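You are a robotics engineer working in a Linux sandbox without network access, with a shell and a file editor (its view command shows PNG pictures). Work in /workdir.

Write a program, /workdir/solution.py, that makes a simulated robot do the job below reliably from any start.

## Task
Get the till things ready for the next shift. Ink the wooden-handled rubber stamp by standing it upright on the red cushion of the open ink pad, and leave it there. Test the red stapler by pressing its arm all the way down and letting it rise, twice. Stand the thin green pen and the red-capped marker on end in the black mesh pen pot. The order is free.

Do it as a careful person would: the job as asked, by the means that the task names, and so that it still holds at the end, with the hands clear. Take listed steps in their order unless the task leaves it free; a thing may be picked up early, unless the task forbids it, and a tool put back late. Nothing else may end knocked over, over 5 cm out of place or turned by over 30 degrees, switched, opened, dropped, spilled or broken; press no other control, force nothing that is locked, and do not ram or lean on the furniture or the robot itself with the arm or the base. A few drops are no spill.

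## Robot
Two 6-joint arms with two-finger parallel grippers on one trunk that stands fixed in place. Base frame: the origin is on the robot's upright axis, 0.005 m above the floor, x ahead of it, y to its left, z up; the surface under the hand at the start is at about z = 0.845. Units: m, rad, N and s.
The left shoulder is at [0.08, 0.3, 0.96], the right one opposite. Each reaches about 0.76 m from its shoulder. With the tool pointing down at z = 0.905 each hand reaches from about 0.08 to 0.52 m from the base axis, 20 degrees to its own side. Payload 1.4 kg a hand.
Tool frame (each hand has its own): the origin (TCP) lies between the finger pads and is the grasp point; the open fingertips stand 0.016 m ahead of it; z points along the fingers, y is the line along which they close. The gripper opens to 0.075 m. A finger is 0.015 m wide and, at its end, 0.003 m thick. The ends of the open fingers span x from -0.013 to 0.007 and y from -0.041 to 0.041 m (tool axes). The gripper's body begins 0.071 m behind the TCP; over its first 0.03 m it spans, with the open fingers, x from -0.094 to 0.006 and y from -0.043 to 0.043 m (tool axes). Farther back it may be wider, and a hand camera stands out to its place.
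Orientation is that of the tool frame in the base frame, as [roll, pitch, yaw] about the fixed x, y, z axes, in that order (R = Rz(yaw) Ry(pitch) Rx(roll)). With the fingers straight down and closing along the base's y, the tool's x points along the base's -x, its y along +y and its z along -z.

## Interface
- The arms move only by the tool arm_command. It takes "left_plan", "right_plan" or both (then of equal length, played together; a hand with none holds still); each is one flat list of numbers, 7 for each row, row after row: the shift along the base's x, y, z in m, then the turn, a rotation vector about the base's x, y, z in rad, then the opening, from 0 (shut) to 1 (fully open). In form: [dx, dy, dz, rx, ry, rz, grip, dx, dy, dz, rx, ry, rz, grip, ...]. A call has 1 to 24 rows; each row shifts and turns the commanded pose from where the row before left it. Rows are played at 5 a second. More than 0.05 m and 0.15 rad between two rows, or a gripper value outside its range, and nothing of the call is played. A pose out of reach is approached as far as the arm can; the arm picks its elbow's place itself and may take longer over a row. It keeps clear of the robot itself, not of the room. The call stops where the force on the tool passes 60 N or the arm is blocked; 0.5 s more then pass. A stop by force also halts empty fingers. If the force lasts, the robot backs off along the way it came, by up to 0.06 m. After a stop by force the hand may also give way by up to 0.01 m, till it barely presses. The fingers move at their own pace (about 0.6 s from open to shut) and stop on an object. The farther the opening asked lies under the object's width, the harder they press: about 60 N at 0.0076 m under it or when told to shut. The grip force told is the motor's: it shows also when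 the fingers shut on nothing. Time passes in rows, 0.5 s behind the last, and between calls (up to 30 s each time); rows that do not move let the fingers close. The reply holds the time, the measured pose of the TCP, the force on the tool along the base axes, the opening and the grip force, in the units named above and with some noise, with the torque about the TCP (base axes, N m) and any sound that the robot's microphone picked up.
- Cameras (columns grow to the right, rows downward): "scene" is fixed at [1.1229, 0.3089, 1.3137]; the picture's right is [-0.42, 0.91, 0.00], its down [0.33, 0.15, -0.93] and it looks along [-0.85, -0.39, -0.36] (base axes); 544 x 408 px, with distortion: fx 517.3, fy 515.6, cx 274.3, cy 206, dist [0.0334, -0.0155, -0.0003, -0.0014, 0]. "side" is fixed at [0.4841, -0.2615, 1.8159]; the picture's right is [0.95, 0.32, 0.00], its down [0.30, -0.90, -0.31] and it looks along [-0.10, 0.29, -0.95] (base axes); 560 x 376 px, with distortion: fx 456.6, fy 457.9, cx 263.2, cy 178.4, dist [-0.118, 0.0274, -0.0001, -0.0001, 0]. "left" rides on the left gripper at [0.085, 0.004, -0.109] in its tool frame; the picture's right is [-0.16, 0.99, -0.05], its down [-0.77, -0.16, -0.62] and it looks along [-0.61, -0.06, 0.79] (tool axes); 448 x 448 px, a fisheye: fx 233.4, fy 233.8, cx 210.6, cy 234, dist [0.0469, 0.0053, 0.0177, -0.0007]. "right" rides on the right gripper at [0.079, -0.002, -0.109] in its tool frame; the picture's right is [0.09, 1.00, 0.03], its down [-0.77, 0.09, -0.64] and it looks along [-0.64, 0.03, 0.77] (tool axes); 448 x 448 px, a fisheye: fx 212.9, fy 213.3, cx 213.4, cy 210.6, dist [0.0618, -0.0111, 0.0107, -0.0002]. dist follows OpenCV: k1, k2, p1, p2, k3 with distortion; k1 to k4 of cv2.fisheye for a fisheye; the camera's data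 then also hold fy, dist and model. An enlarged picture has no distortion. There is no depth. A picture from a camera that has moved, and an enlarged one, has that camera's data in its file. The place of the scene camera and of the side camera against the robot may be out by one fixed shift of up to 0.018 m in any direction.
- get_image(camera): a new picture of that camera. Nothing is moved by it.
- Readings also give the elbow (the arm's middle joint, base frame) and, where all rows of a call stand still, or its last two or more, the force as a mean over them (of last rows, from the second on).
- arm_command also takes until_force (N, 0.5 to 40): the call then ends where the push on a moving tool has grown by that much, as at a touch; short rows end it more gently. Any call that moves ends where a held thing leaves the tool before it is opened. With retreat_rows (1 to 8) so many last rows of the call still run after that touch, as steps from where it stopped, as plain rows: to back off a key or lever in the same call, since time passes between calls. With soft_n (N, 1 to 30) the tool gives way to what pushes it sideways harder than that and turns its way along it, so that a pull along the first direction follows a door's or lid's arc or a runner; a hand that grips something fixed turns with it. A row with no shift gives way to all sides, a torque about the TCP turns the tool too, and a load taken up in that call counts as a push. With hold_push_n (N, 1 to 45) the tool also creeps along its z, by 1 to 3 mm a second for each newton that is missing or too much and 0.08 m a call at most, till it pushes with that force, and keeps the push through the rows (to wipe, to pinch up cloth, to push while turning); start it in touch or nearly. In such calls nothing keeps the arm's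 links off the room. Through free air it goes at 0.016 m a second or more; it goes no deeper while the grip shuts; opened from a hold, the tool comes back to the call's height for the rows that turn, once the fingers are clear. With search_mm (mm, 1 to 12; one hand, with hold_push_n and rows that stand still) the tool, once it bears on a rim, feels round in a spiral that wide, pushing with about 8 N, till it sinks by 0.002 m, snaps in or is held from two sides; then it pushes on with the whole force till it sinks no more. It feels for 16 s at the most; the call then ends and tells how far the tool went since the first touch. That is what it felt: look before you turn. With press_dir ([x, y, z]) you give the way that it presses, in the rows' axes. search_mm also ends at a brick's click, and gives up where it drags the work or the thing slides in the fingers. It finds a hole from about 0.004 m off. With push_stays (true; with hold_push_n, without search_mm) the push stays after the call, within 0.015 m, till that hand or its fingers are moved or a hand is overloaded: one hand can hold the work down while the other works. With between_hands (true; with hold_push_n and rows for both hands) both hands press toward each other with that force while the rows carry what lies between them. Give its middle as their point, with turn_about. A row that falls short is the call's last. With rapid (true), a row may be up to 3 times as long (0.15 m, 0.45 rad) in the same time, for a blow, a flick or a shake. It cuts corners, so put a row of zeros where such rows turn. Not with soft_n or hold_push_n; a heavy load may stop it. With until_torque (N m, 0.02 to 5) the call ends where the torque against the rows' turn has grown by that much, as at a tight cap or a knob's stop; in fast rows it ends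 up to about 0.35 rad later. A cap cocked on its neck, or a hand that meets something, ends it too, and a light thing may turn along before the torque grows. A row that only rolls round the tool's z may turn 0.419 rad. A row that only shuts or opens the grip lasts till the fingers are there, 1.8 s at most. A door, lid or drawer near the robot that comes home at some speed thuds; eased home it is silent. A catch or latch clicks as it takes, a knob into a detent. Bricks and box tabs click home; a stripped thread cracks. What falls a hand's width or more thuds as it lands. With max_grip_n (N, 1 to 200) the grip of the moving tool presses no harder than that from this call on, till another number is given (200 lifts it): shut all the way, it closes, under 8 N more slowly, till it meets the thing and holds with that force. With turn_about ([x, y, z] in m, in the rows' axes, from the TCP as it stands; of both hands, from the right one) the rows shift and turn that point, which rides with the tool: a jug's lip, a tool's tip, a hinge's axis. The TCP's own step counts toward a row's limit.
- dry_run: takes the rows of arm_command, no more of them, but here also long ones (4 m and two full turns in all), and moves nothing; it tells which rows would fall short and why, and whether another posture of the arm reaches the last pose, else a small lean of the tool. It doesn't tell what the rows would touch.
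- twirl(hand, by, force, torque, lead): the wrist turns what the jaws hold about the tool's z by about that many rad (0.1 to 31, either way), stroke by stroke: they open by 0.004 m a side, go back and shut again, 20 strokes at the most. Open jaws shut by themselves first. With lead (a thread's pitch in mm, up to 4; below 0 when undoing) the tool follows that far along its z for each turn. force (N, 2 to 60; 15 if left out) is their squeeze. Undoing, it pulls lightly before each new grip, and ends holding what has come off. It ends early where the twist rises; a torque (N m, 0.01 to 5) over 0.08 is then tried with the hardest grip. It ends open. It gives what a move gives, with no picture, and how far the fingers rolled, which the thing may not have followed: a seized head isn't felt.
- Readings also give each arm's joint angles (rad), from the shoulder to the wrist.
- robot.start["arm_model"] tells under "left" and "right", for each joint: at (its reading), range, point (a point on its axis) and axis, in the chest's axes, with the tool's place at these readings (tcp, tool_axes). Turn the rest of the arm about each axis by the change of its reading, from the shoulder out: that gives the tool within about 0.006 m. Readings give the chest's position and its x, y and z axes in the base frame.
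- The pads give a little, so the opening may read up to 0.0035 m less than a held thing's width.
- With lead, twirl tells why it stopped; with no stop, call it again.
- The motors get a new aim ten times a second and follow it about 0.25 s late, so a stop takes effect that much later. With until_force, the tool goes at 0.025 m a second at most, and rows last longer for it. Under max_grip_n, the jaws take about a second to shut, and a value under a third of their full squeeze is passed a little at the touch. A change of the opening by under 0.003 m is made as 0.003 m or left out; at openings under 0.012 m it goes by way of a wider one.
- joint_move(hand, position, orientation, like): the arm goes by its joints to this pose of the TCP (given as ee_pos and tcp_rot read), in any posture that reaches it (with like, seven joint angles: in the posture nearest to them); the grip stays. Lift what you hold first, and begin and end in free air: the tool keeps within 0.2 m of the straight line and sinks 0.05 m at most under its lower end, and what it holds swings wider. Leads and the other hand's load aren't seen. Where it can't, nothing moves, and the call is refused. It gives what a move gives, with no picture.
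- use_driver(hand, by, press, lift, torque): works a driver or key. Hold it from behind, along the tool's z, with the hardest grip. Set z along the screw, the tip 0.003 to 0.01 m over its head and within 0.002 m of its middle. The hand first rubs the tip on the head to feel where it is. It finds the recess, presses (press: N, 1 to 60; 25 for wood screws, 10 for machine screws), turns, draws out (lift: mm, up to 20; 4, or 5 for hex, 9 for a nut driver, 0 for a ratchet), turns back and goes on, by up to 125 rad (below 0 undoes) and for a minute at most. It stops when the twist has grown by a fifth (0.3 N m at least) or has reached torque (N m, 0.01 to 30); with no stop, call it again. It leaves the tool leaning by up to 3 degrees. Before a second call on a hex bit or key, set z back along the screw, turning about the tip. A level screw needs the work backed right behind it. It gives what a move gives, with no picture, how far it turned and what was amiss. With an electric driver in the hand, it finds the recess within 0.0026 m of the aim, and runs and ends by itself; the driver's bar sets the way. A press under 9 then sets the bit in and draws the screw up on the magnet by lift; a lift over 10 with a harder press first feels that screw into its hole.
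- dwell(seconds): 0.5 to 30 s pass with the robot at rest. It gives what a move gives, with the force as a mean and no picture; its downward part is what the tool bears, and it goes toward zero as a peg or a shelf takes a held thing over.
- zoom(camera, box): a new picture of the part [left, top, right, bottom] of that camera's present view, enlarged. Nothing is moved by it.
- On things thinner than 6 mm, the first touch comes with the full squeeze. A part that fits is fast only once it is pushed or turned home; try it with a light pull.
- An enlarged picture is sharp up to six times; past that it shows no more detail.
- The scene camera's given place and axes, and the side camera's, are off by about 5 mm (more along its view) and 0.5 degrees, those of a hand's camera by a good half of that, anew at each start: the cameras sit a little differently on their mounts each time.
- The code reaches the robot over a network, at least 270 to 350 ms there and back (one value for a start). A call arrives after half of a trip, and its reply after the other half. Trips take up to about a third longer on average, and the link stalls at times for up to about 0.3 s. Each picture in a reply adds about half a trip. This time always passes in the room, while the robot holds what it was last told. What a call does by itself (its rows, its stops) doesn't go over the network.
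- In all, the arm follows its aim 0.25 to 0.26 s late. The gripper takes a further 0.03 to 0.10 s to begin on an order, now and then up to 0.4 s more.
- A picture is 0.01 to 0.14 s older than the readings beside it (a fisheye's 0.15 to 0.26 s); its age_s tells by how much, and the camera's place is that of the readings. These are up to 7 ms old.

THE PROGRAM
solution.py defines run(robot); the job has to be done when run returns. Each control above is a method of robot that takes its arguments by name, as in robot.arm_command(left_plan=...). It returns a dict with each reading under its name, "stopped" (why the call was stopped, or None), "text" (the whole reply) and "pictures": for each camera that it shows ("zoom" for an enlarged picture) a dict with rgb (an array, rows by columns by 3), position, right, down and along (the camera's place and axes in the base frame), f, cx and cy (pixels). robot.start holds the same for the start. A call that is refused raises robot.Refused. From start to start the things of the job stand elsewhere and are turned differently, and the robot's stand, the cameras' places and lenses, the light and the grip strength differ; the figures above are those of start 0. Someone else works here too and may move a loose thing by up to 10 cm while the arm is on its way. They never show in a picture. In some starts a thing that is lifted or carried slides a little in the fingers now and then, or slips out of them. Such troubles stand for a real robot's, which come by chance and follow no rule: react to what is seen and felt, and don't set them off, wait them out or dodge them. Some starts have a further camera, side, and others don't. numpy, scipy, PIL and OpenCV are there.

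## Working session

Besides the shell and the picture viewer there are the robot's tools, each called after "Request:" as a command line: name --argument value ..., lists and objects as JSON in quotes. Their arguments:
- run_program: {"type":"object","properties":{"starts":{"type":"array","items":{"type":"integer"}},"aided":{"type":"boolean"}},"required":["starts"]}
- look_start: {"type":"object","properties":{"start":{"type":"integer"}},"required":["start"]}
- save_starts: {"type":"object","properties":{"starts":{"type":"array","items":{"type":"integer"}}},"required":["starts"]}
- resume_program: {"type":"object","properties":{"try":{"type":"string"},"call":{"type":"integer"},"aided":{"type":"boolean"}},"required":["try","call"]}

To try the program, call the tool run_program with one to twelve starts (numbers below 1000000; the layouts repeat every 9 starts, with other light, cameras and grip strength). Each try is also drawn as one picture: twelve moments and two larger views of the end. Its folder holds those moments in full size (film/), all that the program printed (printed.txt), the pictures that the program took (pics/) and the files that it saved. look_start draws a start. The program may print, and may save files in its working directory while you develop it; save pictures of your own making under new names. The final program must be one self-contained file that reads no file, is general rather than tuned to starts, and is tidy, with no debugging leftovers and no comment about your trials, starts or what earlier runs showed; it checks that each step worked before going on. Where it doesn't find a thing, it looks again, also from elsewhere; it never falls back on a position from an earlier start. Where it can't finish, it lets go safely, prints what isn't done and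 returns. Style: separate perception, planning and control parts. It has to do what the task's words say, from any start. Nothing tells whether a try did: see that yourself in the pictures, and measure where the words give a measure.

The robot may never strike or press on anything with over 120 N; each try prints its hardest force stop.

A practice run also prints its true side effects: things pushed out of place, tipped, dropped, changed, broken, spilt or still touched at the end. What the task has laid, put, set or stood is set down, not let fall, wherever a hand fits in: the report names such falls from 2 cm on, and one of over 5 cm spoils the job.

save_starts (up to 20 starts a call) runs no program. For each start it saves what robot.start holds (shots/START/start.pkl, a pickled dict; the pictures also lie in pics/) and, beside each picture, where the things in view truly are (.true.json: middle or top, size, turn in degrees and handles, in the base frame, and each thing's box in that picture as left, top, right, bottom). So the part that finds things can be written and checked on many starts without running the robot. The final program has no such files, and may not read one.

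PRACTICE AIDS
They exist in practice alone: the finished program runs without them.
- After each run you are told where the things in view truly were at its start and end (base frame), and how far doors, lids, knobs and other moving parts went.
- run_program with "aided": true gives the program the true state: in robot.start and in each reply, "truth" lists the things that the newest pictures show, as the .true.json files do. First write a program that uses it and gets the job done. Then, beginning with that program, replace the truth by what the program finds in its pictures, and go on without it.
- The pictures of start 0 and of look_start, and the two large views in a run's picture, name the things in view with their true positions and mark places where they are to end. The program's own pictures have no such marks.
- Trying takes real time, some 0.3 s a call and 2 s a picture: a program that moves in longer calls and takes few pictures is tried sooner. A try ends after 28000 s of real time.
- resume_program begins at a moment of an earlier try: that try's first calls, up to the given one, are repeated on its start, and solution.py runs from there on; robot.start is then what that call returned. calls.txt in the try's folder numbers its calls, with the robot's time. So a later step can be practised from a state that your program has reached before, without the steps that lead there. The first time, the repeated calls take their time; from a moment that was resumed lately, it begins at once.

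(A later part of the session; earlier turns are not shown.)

Request:
run_program --starts '[201,202,203,204,205,206,207,208,209,210,211,212]'

```text
start 201: the program ran to its end; ended at 506 s after 306 calls; force stops 0; side effects: none; picture: runs/027_start201/film.png
truly, at the start (base frame, m): rubber stamp middle [0.643, 0.101, 0.88], turned -75.0 degrees; ink pad top [0.608, 0.235, 0.855], turned -106.0 degrees; pen middle [0.517, -0.031, 0.846], turned -89.0 degrees; pen pot middle [0.662, -0.148, 0.888], turned -101.0 degrees; stapler arm middle [0.484, 0.075, 0.885], turned to -0.0 degrees (shut 0.0, open 9.0); marker pen middle [0.527, -0.142, 0.85], turned -17.0 degrees; stapled receipt bundle middle [0.506, -0.436, 0.857], turned -73.0 degrees; clear plastic box middle [0.529, -0.499, 0.882], turned -70.0 degrees; front blue clip middle [0.424, -0.538, 0.896], turned to 160.0 degrees (shut 0.0, open 160.0); ink pad middle [0.643, 0.225, 0.849], turned -106.0 degrees; stapler middle [0.483, 0.075, 0.859], turned 18.0 degrees; back blue clip middle [0.634, -0.461, 0.896], turned to 160.0 degrees (shut 0.0, open 160.0); binder clip middle [0.761, 0.059, 0.849], turned -61.0 degrees
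truly, at the end (base frame, m): rubber stamp middle [0.605, 0.238, 0.894], turned -108.0 degrees; ink pad top [0.608, 0.235, 0.855], turned -106.0 degrees; pen middle [0.669, -0.152, 0.901], turned 1.0 degrees; pen pot middle [0.662, -0.148, 0.888], turned -101.0 degrees; stapler arm middle [0.484, 0.075, 0.885], turned to -0.0 degrees (shut 0.0, open 9.0); marker pen middle [0.667, -0.127, 0.909], turned 24.0 degrees; stapled receipt bundle middle [0.506, -0.436, 0.857], turned -73.0 degrees; front blue clip middle [0.424, -0.538, 0.896], turned to 160.0 degrees (shut 0.0, open 160.0); clear plastic box middle [0.529, -0.499, 0.882], turned -70.0 degrees; back blue clip middle [0.634, -0.461, 0.896], turned to 160.0 degrees (shut 0.0, open 160.0); ink pad middle [0.643, 0.225, 0.849], turned -106.0 degrees; stapler middle [0.483, 0.075, 0.859], turned 18.0 degrees
truly, parts that move: stapler arm turns from 0 (shut) to 9 (open) degrees: -0 at the start, -0 to 9 on the way, -0 at the end; front blue clip turns from 0 (shut) to 160 (open) degrees: 160 at the start, 160 to 160 on the way, 160 at the end; back blue clip turns from 0 (shut) to 160 (open) degrees: 160 at the start, 160 to 160 on the way, 160 at the end; printer feed button slides from 0 (shut) to 3 (open) mm: -0 at the start, -0 to -0 on the way, -0 at the end; left bar cupboard door turns from 0 (shut) to 108 (open) degrees: 0 at the start, 0 to 0 on the way, 0 at the end
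[306] All done.
[306] cpu 126 calls 306 robot time 505.7

start 202: the program ran to its end; ended at 495 s after 300 calls; force stops 0; side effects: none; picture: runs/027_start202/film.png
truly, at the start (base frame, m): rubber stamp middle [0.594, -0.117, 0.889], turned -110.0 degrees; ink pad top [0.529, 0.058, 0.864], turned -81.0 degrees; pen middle [0.445, -0.161, 0.855], turned -85.0 degrees; pen pot middle [0.595, -0.313, 0.9], turned -86.0 degrees; stapler arm middle [0.463, -0.038, 0.888], turned to -0.0 degrees (shut 0.0, open 9.0); marker pen middle [0.424, -0.303, 0.859], turned 5.0 degrees; stapler middle [0.461, -0.038, 0.865], turned -22.0 degrees; ink pad middle [0.565, 0.063, 0.858], turned -81.0 degrees; stapled receipt bundle middle [0.443, -0.6, 0.865], turned -129.0 degrees; front blue clip middle [0.312, -0.589, 0.905], turned to 160.0 degrees (shut 0.0, open 160.0); voucher card middle [0.734, -0.197, 0.85], turned -109.0 degrees; clear plastic box middle [0.403, -0.654, 0.891], turned -126.0 degrees; back blue clip middle [0.494, -0.719, 0.905], turned to 160.0 degrees (shut 0.0, open 160.0); place mat middle [0.804, 0.44, 0.851], its own corners [[0.67, 0.681, 0.852], [0.637, 0.24, 0.852], [0.932, 0.206, 0.852], [0.965, 0.647, 0.854]], 100% lying open; binder clip middle [0.804, -0.113, 0.858], turned -110.0 degrees
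truly, at the end (base frame, m): rubber stamp middle [0.535, 0.065, 0.903], turned -82.0 degrees; ink pad top [0.529, 0.058, 0.864], turned -81.0 degrees; pen middle [0.602, -0.311, 0.914], turned 7.0 degrees; pen pot middle [0.596, -0.313, 0.9], turned -86.0 degrees; stapler arm middle [0.463, -0.038, 0.888], turned to -0.0 degrees (shut 0.0, open 9.0); marker pen middle [0.597, -0.334, 0.923], turned -8.0 degrees; front blue clip middle [0.312, -0.589, 0.905], turned to 160.0 degrees (shut 0.0, open 160.0); stapled receipt bundle middle [0.443, -0.6, 0.865], turned -129.0 degrees; stapler middle [0.462, -0.038, 0.865], turned -22.0 degrees; ink pad middle [0.565, 0.063, 0.858], turned -81.0 degrees; clear plastic box middle [0.403, -0.654, 0.891], turned -126.0 degrees; voucher card middle [0.734, -0.197, 0.85], turned -109.0 degrees
truly, parts that move: stapler arm turns from 0 (shut) to 9 (open) degrees: -0 at the start, -0 to 9 on the way, -0 at the end; front blue clip turns from 0 (shut) to 160 (open) degrees: 160 at the start, 160 to 160 on the way, 160 at the end; back blue clip turns from 0 (shut) to 160 (open) degrees: 160 at the start, 160 to 160 on the way, 160 at the end; printer feed button slides from 0 (shut) to 3 (open) mm: -0 at the start, -0 to -0 on the way, -0 at the end; left bar cupboard door turns from 0 (shut) to 108 (open) degrees: 0 at the start, 0 to 0 on the way, 0 at the end
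[300] All done.
[300] cpu 138 calls 300 robot time 495.3

start 203: the program ran to its end; ended at 446 s after 254 calls; force stops 0; side effects: none; picture: runs/027_start203/film.png
truly, at the start (base frame, m): rubber stamp middle [0.545, 0.019, 0.888], turned -92.0 degrees; ink pad top [0.512, 0.196, 0.863], turned -91.0 degrees; pen middle [0.421, -0.075, 0.854], turned -104.0 degrees; pen pot middle [0.577, -0.184, 0.9], turned -102.0 degrees; stapler arm middle [0.41, 0.113, 0.888], turned to -0.0 degrees (shut 0.0, open 9.0); marker pen middle [0.42, -0.181, 0.858], turned 1.0 degrees; front blue clip middle [0.385, -0.416, 0.904], turned to 160.0 degrees (shut 0.0, open 160.0); ink pad middle [0.548, 0.195, 0.857], turned -91.0 degrees; stapled receipt bundle middle [0.503, -0.474, 0.864], turned -150.0 degrees; stapler middle [0.409, 0.114, 0.864], turned -44.0 degrees; clear plastic box middle [0.446, -0.51, 0.89], turned -147.0 degrees; back blue clip middle [0.507, -0.604, 0.904], turned to 160.0 degrees (shut 0.0, open 160.0); voucher card middle [0.681, -0.148, 0.849], turned -54.0 degrees; binder clip middle [0.731, 0.042, 0.858], turned -65.0 degrees; place mat middle [0.709, 0.582, 0.851], its own corners [[0.551, 0.807, 0.851], [0.566, 0.365, 0.852], [0.862, 0.363, 0.851], [0.847, 0.805, 0.853]], 100% lying open
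truly, at the end (base frame, m): rubber stamp middle [0.509, 0.196, 0.902], turned -92.0 degrees; ink pad top [0.512, 0.196, 0.863], turned -91.0 degrees; pen middle [0.581, -0.188, 0.913], turned 136.0 degrees; pen pot middle [0.577, -0.184, 0.9], turned -102.0 degrees; stapler arm middle [0.41, 0.113, 0.888], turned to -0.0 degrees (shut 0.0, open 9.0); marker pen middle [0.573, -0.164, 0.921], turned -24.0 degrees; front blue clip middle [0.385, -0.416, 0.904], turned to 160.0 degrees (shut 0.0, open 160.0); clear plastic box middle [0.446, -0.51, 0.89], turned -147.0 degrees; stapled receipt bundle middle [0.503, -0.474, 0.864], turned -150.0 degrees; ink pad middle [0.548, 0.195, 0.857], turned -91.0 degrees; stapler middle [0.409, 0.114, 0.864], turned -44.0 degrees; back blue clip middle [0.507, -0.604, 0.904], turned to 160.0 degrees (shut 0.0, open 160.0); voucher card middle [0.681, -0.148, 0.849], turned -54.0 degrees
truly, parts that move: stapler arm turns from 0 (shut) to 9 (open) degrees: -0 at the start, -0 to 9 on the way, -0 at the end; front blue clip turns from 0 (shut) to 160 (open) degrees: 160 at the start, 160 to 160 on the way, 160 at the end; back blue clip turns from 0 (shut) to 160 (open) degrees: 160 at the start, 160 to 160 on the way, 160 at the end; printer feed button slides from 0 (shut) to 3 (open) mm: -0 at the start, -0 to -0 on the way, -0 at the end
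[254] All done.
[254] cpu 129 calls 254 robot time 446.1

start 204: the program ran to its end; ended at 857 s after 504 calls; force stops 0; side effects: none; picture: runs/027_start204/film.png
truly, at the start (base frame, m): rubber stamp middle [0.677, 0.038, 0.882], turned -76.0 degrees; ink pad top [0.577, 0.198, 0.857], turned -105.0 degrees; pen middle [0.51, -0.029, 0.848], turned -106.0 degrees; pen pot middle [0.673, -0.171, 0.894], turned -80.0 degrees; stapler arm middle [0.504, 0.09, 0.886], turned to -0.0 degrees (shut 0.0, open 9.0); marker pen middle [0.515, -0.161, 0.852], turned 4.0 degrees; stapled receipt bundle middle [0.532, -0.454, 0.858], turned -91.0 degrees; ink pad middle [0.612, 0.189, 0.851], turned -105.0 degrees; front blue clip middle [0.422, -0.525, 0.898], turned to 160.0 degrees (shut 0.0, open 160.0); stapler middle [0.502, 0.09, 0.86], turned -1.0 degrees; clear plastic box middle [0.534, -0.521, 0.884], turned -88.0 degrees; back blue clip middle [0.645, -0.516, 0.898], turned to 160.0 degrees (shut 0.0, open 160.0)
truly, at the end (base frame, m): rubber stamp middle [0.58, 0.2, 0.896], turned -105.0 degrees; ink pad top [0.577, 0.198, 0.857], turned -105.0 degrees; pen middle [0.66, -0.179, 0.909], turned -87.0 degrees; pen pot middle [0.673, -0.171, 0.894], turned -80.0 degrees; stapler arm middle [0.504, 0.09, 0.886], turned to -0.0 degrees (shut 0.0, open 9.0); marker pen middle [0.693, -0.171, 0.917], turned 170.0 degrees; front blue clip middle [0.422, -0.525, 0.898], turned to 160.0 degrees (shut 0.0, open 160.0); stapled receipt bundle middle [0.532, -0.454, 0.858], turned -91.0 degrees; clear plastic box middle [0.534, -0.521, 0.884], turned -88.0 degrees; ink pad middle [0.612, 0.189, 0.851], turned -105.0 degrees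; stapler middle [0.502, 0.09, 0.86], turned -1.0 degrees; back blue clip middle [0.645, -0.516, 0.898], turned to 160.0 degrees (shut 0.0, open 160.0)
truly, parts that move: stapler arm turns from 0 (shut) to 9 (open) degrees: -0 at the start, -0 to 9 on the way, -0 at the end; front blue clip turns from 0 (shut) to 160 (open) degrees: 160 at the start, 160 to 160 on the way, 160 at the end; back blue clip turns from 0 (shut) to 160 (open) degrees: 160 at the start, 160 to 160 on the way, 160 at the end; printer feed button slides from 0 (shut) to 3 (open) mm: -0 at the start, -0 to -0 on the way, -0 at the end; left bar cupboard door turns from 0 (shut) to 108 (open) degrees: 0 at the start, 0 to 0 on the way, 0 at the end
[320] Setback in standing the marker in the pot: the marker is no longer where it was
[361] Setback in standing the marker in the pot: stopped in row 9 (right hand): the held thing left the tool; the commanded pose is now the measured one
[504] All done.
[504] cpu 227 calls 504 robot time 856.9

start 205: the program ran to its end; ended at 630 s after 340 calls; force stops 0; side effects: none; picture: runs/027_start205/film.png
truly, at the start (base frame, m): rubber stamp middle [0.665, 0.028, 0.899], turned -105.0 degrees; ink pad top [0.569, 0.185, 0.874], turned -72.0 degrees; pen middle [0.519, -0.059, 0.865], turned -92.0 degrees; pen pot middle [0.665, -0.194, 0.908], turned -81.0 degrees; stapler arm middle [0.473, 0.056, 0.9], turned to -0.0 degrees (shut 0.0, open 9.0); marker pen middle [0.526, -0.182, 0.869], turned -5.0 degrees; ink pad middle [0.604, 0.196, 0.868], turned -72.0 degrees; front blue clip middle [0.524, -0.507, 0.915], turned to 160.0 degrees (shut 0.0, open 160.0); stapler middle [0.472, 0.055, 0.875], turned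 62.0 degrees; stapled receipt bundle middle [0.652, -0.479, 0.875], turned -112.0 degrees; clear plastic box middle [0.629, -0.543, 0.901], turned -109.0 degrees; back blue clip middle [0.735, -0.579, 0.915], turned to 160.0 degrees (shut 0.0, open 160.0)
truly, at the end (base frame, m): rubber stamp middle [0.574, 0.185, 0.913], turned -74.0 degrees; ink pad top [0.57, 0.185, 0.874], turned -72.0 degrees; pen middle [0.688, -0.193, 0.93], turned 7.0 degrees; pen pot middle [0.667, -0.194, 0.908], turned -81.0 degrees; stapler arm middle [0.473, 0.056, 0.9], turned to -0.0 degrees (shut 0.0, open 9.0); marker pen middle [0.671, -0.216, 0.93], turned 161.0 degrees; front blue clip middle [0.524, -0.507, 0.915], turned to 160.0 degrees (shut 0.0, open 160.0); ink pad middle [0.604, 0.196, 0.868], turned -72.0 degrees; stapler middle [0.472, 0.055, 0.875], turned 62.0 degrees; stapled receipt bundle middle [0.652, -0.479, 0.875], turned -112.0 degrees; clear plastic box middle [0.629, -0.543, 0.901], turned -109.0 degrees
truly, parts that move: stapler arm turns from 0 (shut) to 9 (open) degrees: -0 at the start, -0 to 9 on the way, -0 at the end; front blue clip turns from 0 (shut) to 160 (open) degrees: 160 at the start, 160 to 160 on the way, 160 at the end; back blue clip turns from 0 (shut) to 160 (open) degrees: 160 at the start, 160 to 160 on the way, 160 at the end; printer feed button slides from 0 (shut) to 3 (open) mm: -0 at the start, -0 to -0 on the way, -0 at the end; left bar cupboard door turns from 0 (shut) to 108 (open) degrees: 0 at the start, 0 to 0 on the way, 0 at the end
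[340] All done.
[340] cpu 277 calls 340 robot time 629.6

start 206: the program ran to its end; ended at 617 s after 328 calls; force stops 0; side effects: none; picture: runs/027_start206/film.png
truly, at the start (base frame, m): rubber stamp middle [0.596, -0.013, 0.887], turned -101.0 degrees; ink pad top [0.551, 0.132, 0.862], turned -78.0 degrees; pen middle [0.449, -0.062, 0.853], turned -106.0 degrees; pen pot middle [0.586, -0.205, 0.899], turned -100.0 degrees; stapler arm middle [0.41, 0.058, 0.887], turned to -0.0 degrees (shut 0.0, open 9.0); marker pen middle [0.442, -0.191, 0.858], turned 1.0 degrees; stapled receipt bundle middle [0.418, -0.497, 0.864], turned -54.0 degrees; back blue clip middle [0.547, -0.48, 0.903], turned to 160.0 degrees (shut 0.0, open 160.0); stapler middle [0.409, 0.057, 0.864], turned 37.0 degrees; ink pad middle [0.586, 0.139, 0.856], turned -78.0 degrees; clear plastic box middle [0.46, -0.55, 0.889], turned -51.0 degrees; front blue clip middle [0.372, -0.62, 0.903], turned to 160.0 degrees (shut 0.0, open 160.0); voucher card middle [0.72, -0.17, 0.849], turned -80.0 degrees
truly, at the end (base frame, m): rubber stamp middle [0.55, 0.134, 0.901], turned -75.0 degrees; ink pad top [0.551, 0.132, 0.862], turned -78.0 degrees; pen middle [0.593, -0.224, 0.921], turned -76.0 degrees; pen pot middle [0.586, -0.205, 0.899], turned -100.0 degrees; stapler arm middle [0.41, 0.058, 0.887], turned to -0.0 degrees (shut 0.0, open 9.0); marker pen middle [0.568, -0.206, 0.923], turned 16.0 degrees; stapled receipt bundle middle [0.418, -0.497, 0.864], turned -54.0 degrees; back blue clip middle [0.547, -0.48, 0.903], turned to 160.0 degrees (shut 0.0, open 160.0); clear plastic box middle [0.46, -0.55, 0.889], turned -51.0 degrees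; stapler middle [0.409, 0.057, 0.864], turned 37.0 degrees; front blue clip middle [0.372, -0.62, 0.903], turned to 160.0 degrees (shut 0.0, open 160.0); ink pad middle [0.586, 0.139, 0.856], turned -78.0 degrees; voucher card middle [0.72, -0.17, 0.849], turned -80.0 degrees
truly, parts that move: stapler arm turns from 0 (shut) to 9 (open) degrees: -0 at the start, -0 to 9 on the way, -0 at the end; back blue clip turns from 0 (shut) to 160 (open) degrees: 160 at the start, 160 to 160 on the way, 160 at the end; front blue clip turns from 0 (shut) to 160 (open) degrees: 160 at the start, 160 to 160 on the way, 160 at the end; printer feed button slides from 0 (shut) to 3 (open) mm: -0 at the start, -0 to -0 on the way, -0 at the end; left bar cupboard door turns from 0 (shut) to 108 (open) degrees: 0 at the start, 0 to 0 on the way, 0 at the end
[244] Setback in standing the marker in the pot: the marker is no longer where it was
[328] All done.
[328] cpu 188 calls 328 robot time 616.4

start 207: the program ran to its end; ended at 560 s after 318 calls; force stops 0; side effects: none; picture: runs/027_start207/film.png
truly, at the start (base frame, m): rubber stamp middle [0.62, 0.058, 0.884], turned -76.0 degrees; ink pad top [0.53, 0.216, 0.859], turned -105.0 degrees; pen middle [0.455, -0.028, 0.85], turned -82.0 degrees; pen pot middle [0.613, -0.167, 0.894], turned -99.0 degrees; stapler arm middle [0.42, 0.125, 0.889], turned to -0.0 degrees (shut 0.0, open 9.0); marker pen middle [0.447, -0.15, 0.854], turned -22.0 degrees; front blue clip middle [0.378, -0.41, 0.9], turned to 160.0 degrees (shut 0.0, open 160.0); ink pad middle [0.565, 0.207, 0.853], turned -105.0 degrees; stapler middle [0.419, 0.125, 0.862], turned -21.0 degrees; stapled receipt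 bundle middle [0.505, -0.442, 0.86], turned -138.0 degrees; clear plastic box middle [0.457, -0.489, 0.886], turned -135.0 degrees; back blue clip middle [0.536, -0.568, 0.9], turned to 160.0 degrees (shut 0.0, open 160.0); binder clip middle [0.735, 0.024, 0.86], turned -10.0 degrees
truly, at the end (base frame, m): rubber stamp middle [0.535, 0.216, 0.898], turned -106.0 degrees; ink pad top [0.53, 0.216, 0.859], turned -105.0 degrees; pen middle [0.634, -0.173, 0.915], turned -4.0 degrees; pen pot middle [0.613, -0.168, 0.894], turned -99.0 degrees; stapler arm middle [0.421, 0.125, 0.889], turned to -0.0 degrees (shut 0.0, open 9.0); marker pen middle [0.606, -0.176, 0.912], turned 80.0 degrees; front blue clip middle [0.378, -0.41, 0.9], turned to 160.0 degrees (shut 0.0, open 160.0); clear plastic box middle [0.457, -0.489, 0.886], turned -135.0 degrees; stapled receipt bundle middle [0.505, -0.442, 0.86], turned -138.0 degrees; ink pad middle [0.565, 0.207, 0.853], turned -105.0 degrees; stapler middle [0.419, 0.125, 0.862], turned -21.0 degrees; back blue clip middle [0.536, -0.568, 0.9], turned to 160.0 degrees (shut 0.0, open 160.0)
truly, parts that move: stapler arm turns from 0 (shut) to 9 (open) degrees: -0 at the start, -0 to 9 on the way, -0 at the end; front blue clip turns from 0 (shut) to 160 (open) degrees: 160 at the start, 160 to 160 on the way, 160 at the end; back blue clip turns from 0 (shut) to 160 (open) degrees: 160 at the start, 160 to 160 on the way, 160 at the end; printer feed button slides from 0 (shut) to 3 (open) mm: -0 at the start, -0 to -0 on the way, -0 at the end; left bar cupboard door turns from 0 (shut) to 108 (open) degrees: 0 at the start, 0 to 0 on the way, 0 at the end
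[19] Setback in pressing the stapler twice: the stapler is no longer where it was
[318] All done.
[318] cpu 166 calls 318 robot time 560.0

start 208: the program ran to its end; ended at 768 s after 359 calls; force stops 0; side effects: none; picture: runs/027_start208/film.png
truly, at the start (base frame, m): rubber stamp middle [0.652, 0.029, 0.893], turned -93.0 degrees; ink pad top [0.572, 0.156, 0.868], turned -70.0 degrees; pen middle [0.52, -0.081, 0.859], turned -97.0 degrees; pen pot middle [0.681, -0.198, 0.904], turned -97.0 degrees; stapler arm middle [0.455, 0.0, 0.896], turned to -0.0 degrees (shut 0.0, open 9.0); marker pen middle [0.501, -0.207, 0.863], turned 24.0 degrees; front blue clip middle [0.507, -0.502, 0.909], turned to 160.0 degrees (shut 0.0, open 160.0); ink pad middle [0.606, 0.168, 0.862], turned -70.0 degrees; stapled receipt bundle middle [0.633, -0.466, 0.869], turned -107.0 degrees; stapler middle [0.454, -0.002, 0.87], turned 65.0 degrees; clear plastic box middle [0.615, -0.53, 0.895], turned -104.0 degrees; back blue clip middle [0.723, -0.558, 0.909], turned to 160.0 degrees (shut 0.0, open 160.0); place mat middle [0.727, 0.596, 0.855], its own corners [[0.547, 0.805, 0.856], [0.606, 0.366, 0.857], [0.901, 0.394, 0.856], [0.842, 0.832, 0.858]], 100% lying open
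truly, at the end (base frame, m): rubber stamp middle [0.573, 0.156, 0.907], turned -69.0 degrees; ink pad top [0.572, 0.156, 0.868], turned -70.0 degrees; pen middle [0.704, -0.201, 0.928], turned -14.0 degrees; pen pot middle [0.681, -0.198, 0.904], turned -97.0 degrees; stapler arm middle [0.455, 0.0, 0.896], turned to -0.0 degrees (shut 0.0, open 9.0); marker pen middle [0.688, -0.216, 0.928], turned -17.0 degrees; front blue clip middle [0.507, -0.502, 0.909], turned to 160.0 degrees (shut 0.0, open 160.0); ink pad middle [0.606, 0.168, 0.862], turned -70.0 degrees; stapled receipt bundle middle [0.633, -0.466, 0.869], turned -107.0 degrees; clear plastic box middle [0.615, -0.53, 0.895], turned -104.0 degrees; stapler middle [0.454, -0.002, 0.87], turned 65.0 degrees
truly, parts that move: stapler arm turns from 0 (shut) to 9 (open) degrees: -0 at the start, -0 to 9 on the way, -0 at the end; front blue clip turns from 0 (shut) to 160 (open) degrees: 160 at the start, 160 to 160 on the way, 160 at the end; back blue clip turns from 0 (shut) to 160 (open) degrees: 160 at the start, 160 to 160 on the way, 160 at the end; printer feed button slides from 0 (shut) to 3 (open) mm: -0 at the start, -0 to -0 on the way, -0 at the end; left bar cupboard door turns from 0 (shut) to 108 (open) degrees: 0 at the start, 0 to 0 on the way, 0 at the end
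[359] All done.
[359] cpu 473 calls 359 robot time 768.3

start 209: the program ran to its end; ended at 508 s after 307 calls; force stops 0; side effects: none; picture: runs/027_start209/film.png
truly, at the start (base frame, m): rubber stamp middle [0.653, 0.047, 0.879], turned -83.0 degrees; ink pad top [0.556, 0.188, 0.854], turned -79.0 degrees; pen middle [0.53, -0.048, 0.845], turned -88.0 degrees; pen pot middle [0.671, -0.162, 0.889], turned -70.0 degrees; stapler arm middle [0.456, 0.092, 0.883], turned to -0.0 degrees (shut 0.0, open 9.0); marker pen middle [0.514, -0.182, 0.849], turned 12.0 degrees; front blue clip middle [0.453, -0.479, 0.895], turned to 160.0 degrees (shut 0.0, open 160.0); ink pad middle [0.591, 0.195, 0.848], turned -79.0 degrees; stapler middle [0.455, 0.092, 0.857], turned -8.0 degrees; stapled receipt bundle middle [0.584, -0.467, 0.856], turned -119.0 degrees; clear plastic box middle [0.554, -0.527, 0.881], turned -116.0 degrees; back blue clip middle [0.655, -0.575, 0.895], turned to 160.0 degrees (shut 0.0, open 160.0)
truly, at the end (base frame, m): rubber stamp middle [0.558, 0.19, 0.894], turned -81.0 degrees; ink pad top [0.556, 0.188, 0.855], turned -79.0 degrees; pen middle [0.678, -0.165, 0.902], turned -10.0 degrees; pen pot middle [0.671, -0.162, 0.889], turned -70.0 degrees; stapler arm middle [0.456, 0.092, 0.883], turned to -0.0 degrees (shut 0.0, open 9.0); marker pen middle [0.679, -0.141, 0.911], turned -26.0 degrees; front blue clip middle [0.453, -0.479, 0.895], turned to 160.0 degrees (shut 0.0, open 160.0); ink pad middle [0.591, 0.195, 0.849], turned -79.0 degrees; stapled receipt bundle middle [0.584, -0.467, 0.856], turned -119.0 degrees; clear plastic box middle [0.554, -0.527, 0.881], turned -116.0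 degrees; stapler middle [0.455, 0.092, 0.857], turned -8.0 degrees; back blue clip middle [0.655, -0.575, 0.895], turned to 160.0 degrees (shut 0.0, open 160.0)
truly, parts that move: stapler arm turns from 0 (shut) to 9 (open) degrees: -0 at the start, -0 to 9 on the way, -0 at the end; front blue clip turns from 0 (shut) to 160 (open) degrees: 160 at the start, 160 to 160 on the way, 160 at the end; back blue clip turns from 0 (shut) to 160 (open) degrees: 160 at the start, 160 to 160 on the way, 160 at the end; printer feed button slides from 0 (shut) to 3 (open) mm: -0 at the start, -0 to -0 on the way, -0 at the end; left bar cupboard door turns from 0 (shut) to 108 (open) degrees: 0 at the start, 0 to 0 on the way, 0 at the end
[307] All done.
[307] cpu 136 calls 307 robot time 508.3

start 210: the program ran to its end; ended at 623 s after 345 calls; force stops 0; side effects: none; picture: runs/027_start210/film.png
truly, at the start (base frame, m): rubber stamp middle [0.643, 0.101, 0.88], turned -75.0 degrees; ink pad top [0.608, 0.235, 0.855], turned -106.0 degrees; pen middle [0.517, -0.031, 0.846], turned -89.0 degrees; pen pot middle [0.662, -0.148, 0.888], turned -101.0 degrees; stapler arm middle [0.484, 0.075, 0.885], turned to -0.0 degrees (shut 0.0, open 9.0); marker pen middle [0.527, -0.142, 0.85], turned -17.0 degrees; stapled receipt bundle middle [0.506, -0.436, 0.857], turned -73.0 degrees; clear plastic box middle [0.529, -0.499, 0.882], turned -70.0 degrees; front blue clip middle [0.424, -0.538, 0.896], turned to 160.0 degrees (shut 0.0, open 160.0); ink pad middle [0.643, 0.225, 0.849], turned -106.0 degrees; stapler middle [0.483, 0.075, 0.859], turned 18.0 degrees; back blue clip middle [0.634, -0.461, 0.896], turned to 160.0 degrees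 (shut 0.0, open 160.0); binder clip middle [0.761, 0.059, 0.849], turned -61.0 degrees
truly, at the end (base frame, m): rubber stamp middle [0.612, 0.237, 0.894], turned -109.0 degrees; ink pad top [0.608, 0.235, 0.855], turned -106.0 degrees; pen middle [0.668, -0.149, 0.901], turned 3.0 degrees; pen pot middle [0.662, -0.148, 0.888], turned -101.0 degrees; stapler arm middle [0.484, 0.075, 0.885], turned to -0.0 degrees (shut 0.0, open 9.0); marker pen middle [0.667, -0.165, 0.909], turned -16.0 degrees; stapled receipt bundle middle [0.506, -0.436, 0.857], turned -73.0 degrees; front blue clip middle [0.424, -0.538, 0.896], turned to 160.0 degrees (shut 0.0, open 160.0); clear plastic box middle [0.529, -0.499, 0.882], turned -70.0 degrees; back blue clip middle [0.634, -0.461, 0.896], turned to 160.0 degrees (shut 0.0, open 160.0); ink pad middle [0.643, 0.225, 0.849], turned -106.0 degrees; stapler middle [0.483, 0.075, 0.859], turned 18.0 degrees
truly, parts that move: stapler arm turns from 0 (shut) to 9 (open) degrees: -0 at the start, -0 to 9 on the way, -0 at the end; front blue clip turns from 0 (shut) to 160 (open) degrees: 160 at the start, 160 to 160 on the way, 160 at the end; back blue clip turns from 0 (shut) to 160 (open) degrees: 160 at the start, 160 to 160 on the way, 160 at the end; printer feed button slides from 0 (shut) to 3 (open) mm: -0 at the start, -0 to -0 on the way, -0 at the end; left bar cupboard door turns from 0 (shut) to 108 (open) degrees: 0 at the start, 0 to 0 on the way, 0 at the end
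[18] Setback in pressing the stapler twice: the stapler is no longer where it was
[211] Setback in standing the marker in the pot: the marker is no longer where it was
[345] All done.
[345] cpu 184 calls 345 robot time 623.3

start 211: the program ran to its end; ended at 605 s after 347 calls; force stops 0; side effects: none; picture: runs/027_start211/film.png
truly, at the start (base frame, m): rubber stamp middle [0.594, -0.117, 0.889], turned -110.0 degrees; ink pad top [0.529, 0.058, 0.864], turned -81.0 degrees; pen middle [0.445, -0.161, 0.855], turned -85.0 degrees; pen pot middle [0.595, -0.313, 0.9], turned -86.0 degrees; stapler arm middle [0.463, -0.038, 0.888], turned to -0.0 degrees (shut 0.0, open 9.0); marker pen middle [0.424, -0.303, 0.859], turned 5.0 degrees; stapler middle [0.461, -0.038, 0.865], turned -22.0 degrees; ink pad middle [0.565, 0.063, 0.858], turned -81.0 degrees; stapled receipt bundle middle [0.443, -0.6, 0.865], turned -129.0 degrees; front blue clip middle [0.312, -0.589, 0.905], turned to 160.0 degrees (shut 0.0, open 160.0); voucher card middle [0.734, -0.197, 0.85], turned -109.0 degrees; clear plastic box middle [0.403, -0.654, 0.891], turned -126.0 degrees; back blue clip middle [0.494, -0.719, 0.905], turned to 160.0 degrees (shut 0.0, open 160.0); place mat middle [0.804, 0.44, 0.851], its own corners [[0.67, 0.681, 0.852], [0.637, 0.24, 0.852], [0.932, 0.206, 0.852], [0.965, 0.647, 0.854]], 100% lying open; binder clip middle [0.804, -0.113, 0.858], turned -110.0 degrees
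truly, at the end (base frame, m): rubber stamp middle [0.529, 0.061, 0.903], turned -82.0 degrees; ink pad top [0.529, 0.058, 0.864], turned -81.0 degrees; pen middle [0.616, -0.313, 0.922], turned 2.0 degrees; pen pot middle [0.595, -0.313, 0.9], turned -86.0 degrees; stapler arm middle [0.463, -0.038, 0.888], turned to -0.0 degrees (shut 0.0, open 9.0); marker pen middle [0.6, -0.335, 0.923], turned -8.0 degrees; front blue clip middle [0.312, -0.589, 0.905], turned to 160.0 degrees (shut 0.0, open 160.0); stapled receipt bundle middle [0.443, -0.6, 0.865], turned -129.0 degrees; stapler middle [0.461, -0.038, 0.865], turned -22.0 degrees; ink pad middle [0.565, 0.063, 0.858], turned -81.0 degrees; clear plastic box middle [0.403, -0.654, 0.891], turned -126.0 degrees; voucher card middle [0.734, -0.197, 0.85], turned -109.0 degrees
truly, parts that move: stapler arm turns from 0 (shut) to 9 (open) degrees: -0 at the start, -0 to 9 on the way, -0 at the end; front blue clip turns from 0 (shut) to 160 (open) degrees: 160 at the start, 160 to 160 on the way, 160 at the end; back blue clip turns from 0 (shut) to 160 (open) degrees: 160 at the start, 160 to 160 on the way, 160 at the end; printer feed button slides from 0 (shut) to 3 (open) mm: -0 at the start, -0 to -0 on the way, -0 at the end; left bar cupboard door turns from 0 (shut) to 108 (open) degrees: 0 at the start, 0 to 0 on the way, 0 at the end
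[266] Setback in standing the marker in the pot: stopped in row 6 (right hand): the held thing left the tool; the commanded pose is now the measured one
[347] All done.
[347] cpu 186 calls 347 robot time 605.1

start 212: the program ran to its end; ended at 514 s after 303 calls; force stops 0; side effects: none; picture: runs/027_start212/film.png
truly, at the start (base frame, m): rubber stamp middle [0.545, 0.019, 0.888], turned -92.0 degrees; ink pad top [0.512, 0.196, 0.863], turned -91.0 degrees; pen middle [0.421, -0.075, 0.854], turned -104.0 degrees; pen pot middle [0.577, -0.184, 0.9], turned -102.0 degrees; stapler arm middle [0.41, 0.113, 0.888], turned to -0.0 degrees (shut 0.0, open 9.0); marker pen middle [0.42, -0.181, 0.858], turned 1.0 degrees; front blue clip middle [0.385, -0.416, 0.904], turned to 160.0 degrees (shut 0.0, open 160.0); ink pad middle [0.548, 0.195, 0.857], turned -91.0 degrees; stapled receipt bundle middle [0.503, -0.474, 0.864], turned -150.0 degrees; stapler middle [0.409, 0.114, 0.864], turned -44.0 degrees; clear plastic box middle [0.446, -0.51, 0.89], turned -147.0 degrees; back blue clip middle [0.507, -0.604, 0.904], turned to 160.0 degrees (shut 0.0, open 160.0); voucher card middle [0.681, -0.148, 0.849], turned -54.0 degrees; binder clip middle [0.731, 0.042, 0.858], turned -65.0 degrees; place mat middle [0.709, 0.582, 0.851], its own corners [[0.551, 0.807, 0.851], [0.566, 0.365, 0.852], [0.862, 0.363, 0.851], [0.847, 0.805, 0.853]], 100% lying open; printer feed button middle [0.834, 0.202, 0.937], slid to -0.0 (shut 0.0, open 0.003)
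truly, at the end (base frame, m): rubber stamp middle [0.512, 0.197, 0.902], turned -92.0 degrees; ink pad top [0.512, 0.196, 0.863], turned -91.0 degrees; pen middle [0.583, -0.19, 0.914], turned -7.0 degrees; pen pot middle [0.577, -0.184, 0.9], turned -102.0 degrees; stapler arm middle [0.41, 0.113, 0.888], turned to -0.0 degrees (shut 0.0, open 9.0); marker pen middle [0.58, -0.17, 0.917], turned -37.0 degrees; front blue clip middle [0.385, -0.416, 0.904], turned to 160.0 degrees (shut 0.0, open 160.0); clear plastic box middle [0.446, -0.51, 0.89], turned -147.0 degrees; stapled receipt bundle middle [0.503, -0.474, 0.864], turned -150.0 degrees; ink pad middle [0.548, 0.195, 0.857], turned -91.0 degrees; stapler middle [0.409, 0.114, 0.864], turned -44.0 degrees; back blue clip middle [0.507, -0.604, 0.904], turned to 160.0 degrees (shut 0.0, open 160.0); voucher card middle [0.681, -0.148, 0.849], turned -54.0 degrees
truly, parts that move: stapler arm turns from 0 (shut) to 9 (open) degrees: -0 at the start, -0 to 9 on the way, -0 at the end; front blue clip turns from 0 (shut) to 160 (open) degrees: 160 at the start, 160 to 160 on the way, 160 at the end; back blue clip turns from 0 (shut) to 160 (open) degrees: 160 at the start, 160 to 160 on the way, 160 at the end; printer feed button slides from 0 (shut) to 3 (open) mm: -0 at the start, -0 to -0 on the way, -0 at the end
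[303] All done.
[303] cpu 135 calls 303 robot time 513.6
```

```bash
cd /workdir && for s in 208 205; do echo == $s; grep -v "  fit\|path\|step\|press \|recheck [a-z]* 0.00\|load [a-z]* True\|\] grasp\|confirm" runs/027_start$s/trace.txt | awk '!/guess/ || !/vote (-|0.00)/' | cut -c1-120 | head -60; done; for s in 207 210; do echo == $s; awk '{print} /!!/{exit}' runs/027_start$s/trace.txt | grep "stapler" | cut -c1-120; done
```

```text
== 208
   guess pad [0.557 0.137 0.847] 108 vote 1.14
   guess closepad [0.567 0.146 0.858] 110 vote 1.59
   guess stapler [ 0.433 -0.024  0.858] 63 vote 0.86
   guess closestapler [ 0.446 -0.01   0.869] 63 vote 1.18
   guess stamp [0.642 0.018 0.869] 82 vote 0.37
   guess stamp [0.65  0.021 0.869] 82 vote 0.32
   guess closestamp [0.647 0.024 0.871] 83 vote 0.68
   guess closestamp [0.647 0.024 0.871] 84 vote 0.66
   guess pot [ 0.673 -0.204  0.871] 0 vote 0.99
   guess closepot [ 0.676 -0.198  0.871] -0 vote 1.39
   guess marker [ 0.495 -0.207  0.88 ] 25 vote 0.78
   guess closemarker [ 0.497 -0.203  0.875] 23 vote 1.22
   guess pen [ 0.515 -0.083  0.872] -100 vote 0.67
   guess pen [ 0.522 -0.043  0.872] 80 vote 0.48
   guess pen [ 0.523 -0.04   0.872] 81 vote 0.47
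   guess pen [ 0.517 -0.08   0.872] -99 vote 0.65
   guess closepen [ 0.517 -0.081  0.872] -99 vote 0.96
   guess closepen [ 0.517 -0.081  0.872] -98 vote 0.93
   guess closepen [ 0.523 -0.04   0.872] 82 vote 0.66
   guess closepen [ 0.523 -0.04   0.872] 82 vote 0.66
[15 t60] plan stapler 0.09 right [-0.054  0.001  0.071] 0.09 None
[27 t78] stapler touched 0.0045
[44 t100] stapler touched 0.0036
[69 t140] plan stamp 0.1972 left [0.001 0.002 0.057] 0.0 None
[86 t160] down at grasp stamp -0.0011
[89 t165] gripped stamp 0.0301
[108 t183] down at place stamp [-0.001  0.     0.001] 0.002
[122 t207] plan pen 1.5924 right [0.045 0.    0.011] 0.0069 None
[140 t234] down at grasp pen -0.0072
[143 t237] gripped pen 0.0088
[173 t275] down at place pen [-0.001 -0.002 -0.001] 0.0048
   guess pen [ 0.678 -0.186  0.923] 127 vote 0.05
   in pot pen [ 0.679 -0.184  0.922] [-0.311  0.426  0.85 ] 0.04570437947705053 
   guess pen [ 0.737 -0.194  0.919] -3 vote 0.19
   guess pen [ 0.667 -0.19   0.925] 171 vote 0.21
   in pot pen [ 0.667 -0.191  0.925] [-0.478  0.063  0.876] 0.2086255924215164 
[196 t355] plan marker 4.4912 right [-0.002 -0.     0.007] 0.0625 stopover
[217 t384] down at grasp marker -0.0034
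[220 t388] gripped marker 0.0164
[239 t410] down at place marker [-0.001 -0.001  0.002] 0.0024
   in pot pen [ 0.68  -0.183  0.922] [-0.311  0.422  0.852] 0.002465063724364114 
   guess pen [ 0.743 -0.196  0.919] -11 vote 0.18
   guess pen [ 0.667 -0.191  0.925] 172 vote 0.22
   guess pen [ 0.702 -0.201  0.93 ] -15 vote 0.56
   in pot pen [ 0.701 -0.198  0.933] [ 0.312 -0.087  0.946] 0.5583514172588253 
[260 t490] plan marker 1.8833 right [-0.048 -0.     0.006] 0.0278 None
[283 t523] down at grasp marker -0.005
[286 t528] gripped marker 0.0164
[325 t576] down at place marker [-0.003 -0.002  0.   ] 0.0046
   in pot marker [ 0.69  -0.215  0.933] [ 0.  0. -1.] 0.0 
   guess marker [ 0.532 -0.505  0.884] 42 vote 0.10
   guess marker [ 0.582 -0.516  0.884] -156 vote 0.08
   guess pen [ 0.698 -0.204  0.926] 27 vote 0.03
   guess pen [ 0.667 -0.192  0.924] -169 vote 0.04
   guess pen [ 0.678 -0.187  0.922] 127 vote 0.09
   in pot pen [ 0.681 -0.184  0.922] [-0.319  0.436  0.841] 0.09092630809776642 
   in pot marker [ 0.684 -0.215  0.933] [ 0.017  0.002 -1.   ] 0.0 
   guess marker [ 0.532 -0.505  0.884] 42 vote 0.12
   guess marker [ 0.585 -0.424  0.884] -114 vote 0.03
   guess marker [ 0.582 -0.516  0.884] -156 vote 0.07
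== 205
   guess pad [0.531 0.159 0.847] 108 vote 1.11
   guess closepad [0.557 0.17  0.858] 109 vote 1.58
   guess stapler [0.448 0.03  0.858] 63 vote 0.89
   guess closestapler [0.465 0.046 0.869] 62 vote 1.30
   guess stamp [0.654 0.015 0.87 ] 70 vote 0.71
   guess closestamp [0.663 0.024 0.867] 71 vote 1.10
   guess pot [ 0.67  -0.191  0.867] 0 vote 0.73
   guess closepot [ 0.666 -0.195  0.865] -1 vote 1.14
   guess marker [ 0.523 -0.187  0.875] -3 vote 1.16
   guess marker [ 0.483 -0.185  0.875] 177 vote 0.23
   guess closemarker [ 0.525 -0.184  0.873] -5 vote 1.16
   guess closemarker [ 0.488 -0.181  0.873] 175 vote 0.09
   guess pen [ 0.519 -0.063  0.869] -92 vote 0.77
   guess pen [ 0.52  -0.023  0.869] 88 vote 0.57
   guess pen [ 0.517 -0.024  0.869] 89 vote 0.57
   guess pen [ 0.516 -0.064  0.869] -91 vote 0.78
   guess closepen [ 0.519 -0.063  0.868] -91 vote 1.12
   guess closepen [ 0.519 -0.063  0.868] -91 vote 1.10
   guess closepen [ 0.52  -0.022  0.868] 88 vote 0.79
   guess closepen [ 0.52  -0.022  0.868] 88 vote 0.78
[15 t61] plan stapler 0.228 left [-0.047  0.003  0.068] 0.2233 None
[26 t78] stapler touched 0.0037
[44 t104] stapler touched 0.0029
[69 t144] plan stamp 0.8754 left [0.002 0.002 0.057] 0.8 None
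[88 t169] down at grasp stamp 0.0007
[91 t173] gripped stamp 0.0293
[112 t194] down at place stamp [-0.005 -0.     0.   ] 0.0057
[126 t220] plan pen 0.8253 right [ 0.045 -0.     0.011] 0.0278 None
[146 t247] down at grasp pen -0.002
[149 t250] gripped pen 0.0081
[179 t288] down at place pen [-0.002  0.001 -0.001] 0.004
   guess pen [ 0.654 -0.193  0.923] 180 vote 0.15
   guess pen [ 0.689 -0.193  0.928] 0 vote 0.39
   in pot pen [ 0.688 -0.191  0.928] [0.322 0.023 0.946] 0.38775267174058703 
[194 t320] plan marker 3.323 right [-0.035  0.     0.007] 0.0278 stopover
[212 t348] down at grasp marker -0.0008
[215 t351] gripped marker 0.0157
[237 t375] down at place marker [-0.002  0.     0.003] 0.0029
   guess pen [ 0.655 -0.198  0.923] -171 vote 0.11
   guess pen [ 0.69  -0.193  0.929] 0 vote 0.33
   in pot pen [ 0.688 -0.191  0.929] [0.327 0.033 0.944] 0.3345802762089106 
[251 t407] plan marker 2.0396 right [-0.047 -0.     0.007] 0.0625 None
[269 t438] down at grasp marker -0.0011
[272 t442] gripped marker 0.0157
[316 t500] down at place marker [-0.002  0.001  0.001] 0.003
   in pot marker [ 0.668 -0.221  0.93 ] [ 0.  0. -1.] 0.0 
   guess marker [ 0.674 -0.595  0.869] -114 vote 0.11
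   guess closemarker [ 0.673 -0.596  0.869] -112 vote 0.11
   guess marker [ 0.423 -0.575  0.883] 59 vote 0.07
   guess marker [ 0.497 -0.559  0.883] 144 vote 0.10
   guess marker [ 0.627 -0.562  0.883] -122 vote 0.05
   guess marker [ 0.695 -0.214  0.92 ] 178 vote 0.08
   guess pen [ 0.655 -0.193  0.923] 180 vote 0.16
   in pot pen [ 0.655 -0.194  0.923] [-0.462 -0.03   0.886] 0.1598719674019508 
   guess marker [ 0.668 -0.22   0.93 ] -180 vote 0.56
   guess marker [ 0.671 -0.214  0.93 ] -14 vote 0.54
   guess marker [ 0.681 -0.215  0.929] 130 vote 0.54
   guess marker [ 0.666 -0.22   0.929] -180 vote 0.58
   in pot marker [ 0.671 -0.217  0.931] [-0.022  0.007 -1.   ] 0.5792462829656588 
[340] !! All done.
== 207
    fit #5 sc stapler s0.96 v1.00 z1.2 vote 0.46 size 1.065 
    fit #6 le stapler s0.38 v1.00 z1.7 vote -0.12 size 1.072 
    fit #7 ri stapler s0.91 v1.00 z1.4 vote 0.41 size 1.060 
   guess stapler [0.39  0.139 0.847] -23 vote 0.75
    fit #5 sc stapler s0.72 v0.83 z2.0 vote 0.18 size 1.112 
    fit #6 le stapler s0.25 v0.79 z1.0 vote -0.19 size 1.104 
    fit #7 ri stapler s0.45 v1.00 z1.4 vote -0.05 size 1.109 
   guess stapler [0.387 0.141 0.847] 157 vote -0.05
    fit #9 sc stapler s0.80 v1.00 z1.0 vote 0.30 size 1.061 
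   guess closestapler [0.398 0.135 0.849] -21 vote 1.05
[16 t84] plan stapler 0.01 left [-0.055  0.     0.074] 0.01 None
    fit #18 le stapler s0.54 v1.00 z0.8 vote 0.04 size 1.045 
    fit #19 sc stapler s0.82 v1.00 z0.9 vote 0.32 size 1.046 
[19 t86] confirm stapler 0 0.6751
    fit #18 le stapler s0.97 v1.00 z1.2 vote 0.47 size 1.046 
    fit #19 sc stapler s0.59 v1.00 z0.3 vote 0.09 size 1.046 
[19 t86] confirm stapler 1 0.8406
[19 t86] recheck stapler 0.0159
[19] !! Setback in pressing the stapler twice: the stapler is no longer where it was
== 210
    fit #5 sc stapler s0.91 v1.00 z1.7 vote 0.41 size 0.933 
    fit #6 le stapler s0.35 v1.00 z1.6 vote -0.15 size 0.944 
    fit #7 ri stapler s0.91 v1.00 z3.8 vote 0.41 size 0.963 
   guess stapler [0.45  0.102 0.848] 24 vote 0.68
    fit #5 sc stapler s0.43 v1.00 z2.7 vote -0.07 size 1.018 
   guess stapler [0.447 0.101 0.848] -156 vote -0.06
    fit #5 sc stapler s0.69 v0.89 z1.3 vote 0.17 size 0.935 
    fit #6 le stapler s0.12 v1.00 z2.4 vote -0.38 size 0.892 
    fit #7 ri stapler s0.37 v1.00 z2.5 vote -0.13 size 0.927 
   guess stapler [0.488 0.112 0.848] 149 vote -0.31
    fit #5 sc stapler s0.53 v1.00 z3.4 vote 0.03 size 0.937 
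    fit #6 le stapler s0.17 v1.00 z2.7 vote -0.33 size 0.927 
    fit #7 ri stapler s0.45 v1.00 z3.0 vote -0.05 size 0.939 
   guess stapler [0.491 0.11  0.848] -31 vote -0.28
    fit #9 sc stapler s0.23 v1.00 z0.8 vote -0.27 size 0.959 
   guess closestapler [0.459 0.102 0.851] 17 vote 0.51
[15 t83] plan stapler 0.01 left [-0.054  0.001  0.072] 0.01 None
    fit #17 le stapler s0.43 v1.00 z5.3 vote -0.14 size 1.035 
    fit #18 sc stapler s0.73 v1.00 z3.8 vote 0.23 size 0.995 
[18 t87] confirm stapler 0 0.3766
    fit #17 le stapler s0.96 v0.97 z2.3 vote 0.45 size 1.033 
    fit #18 sc stapler s0.75 v1.00 z2.0 vote 0.25 size 1.039 
[18 t87] confirm stapler 1 0.9391
[18 t87] recheck stapler 0.0208
[18] !! Setback in pressing the stapler twice: the stapler is no longer where it was
```

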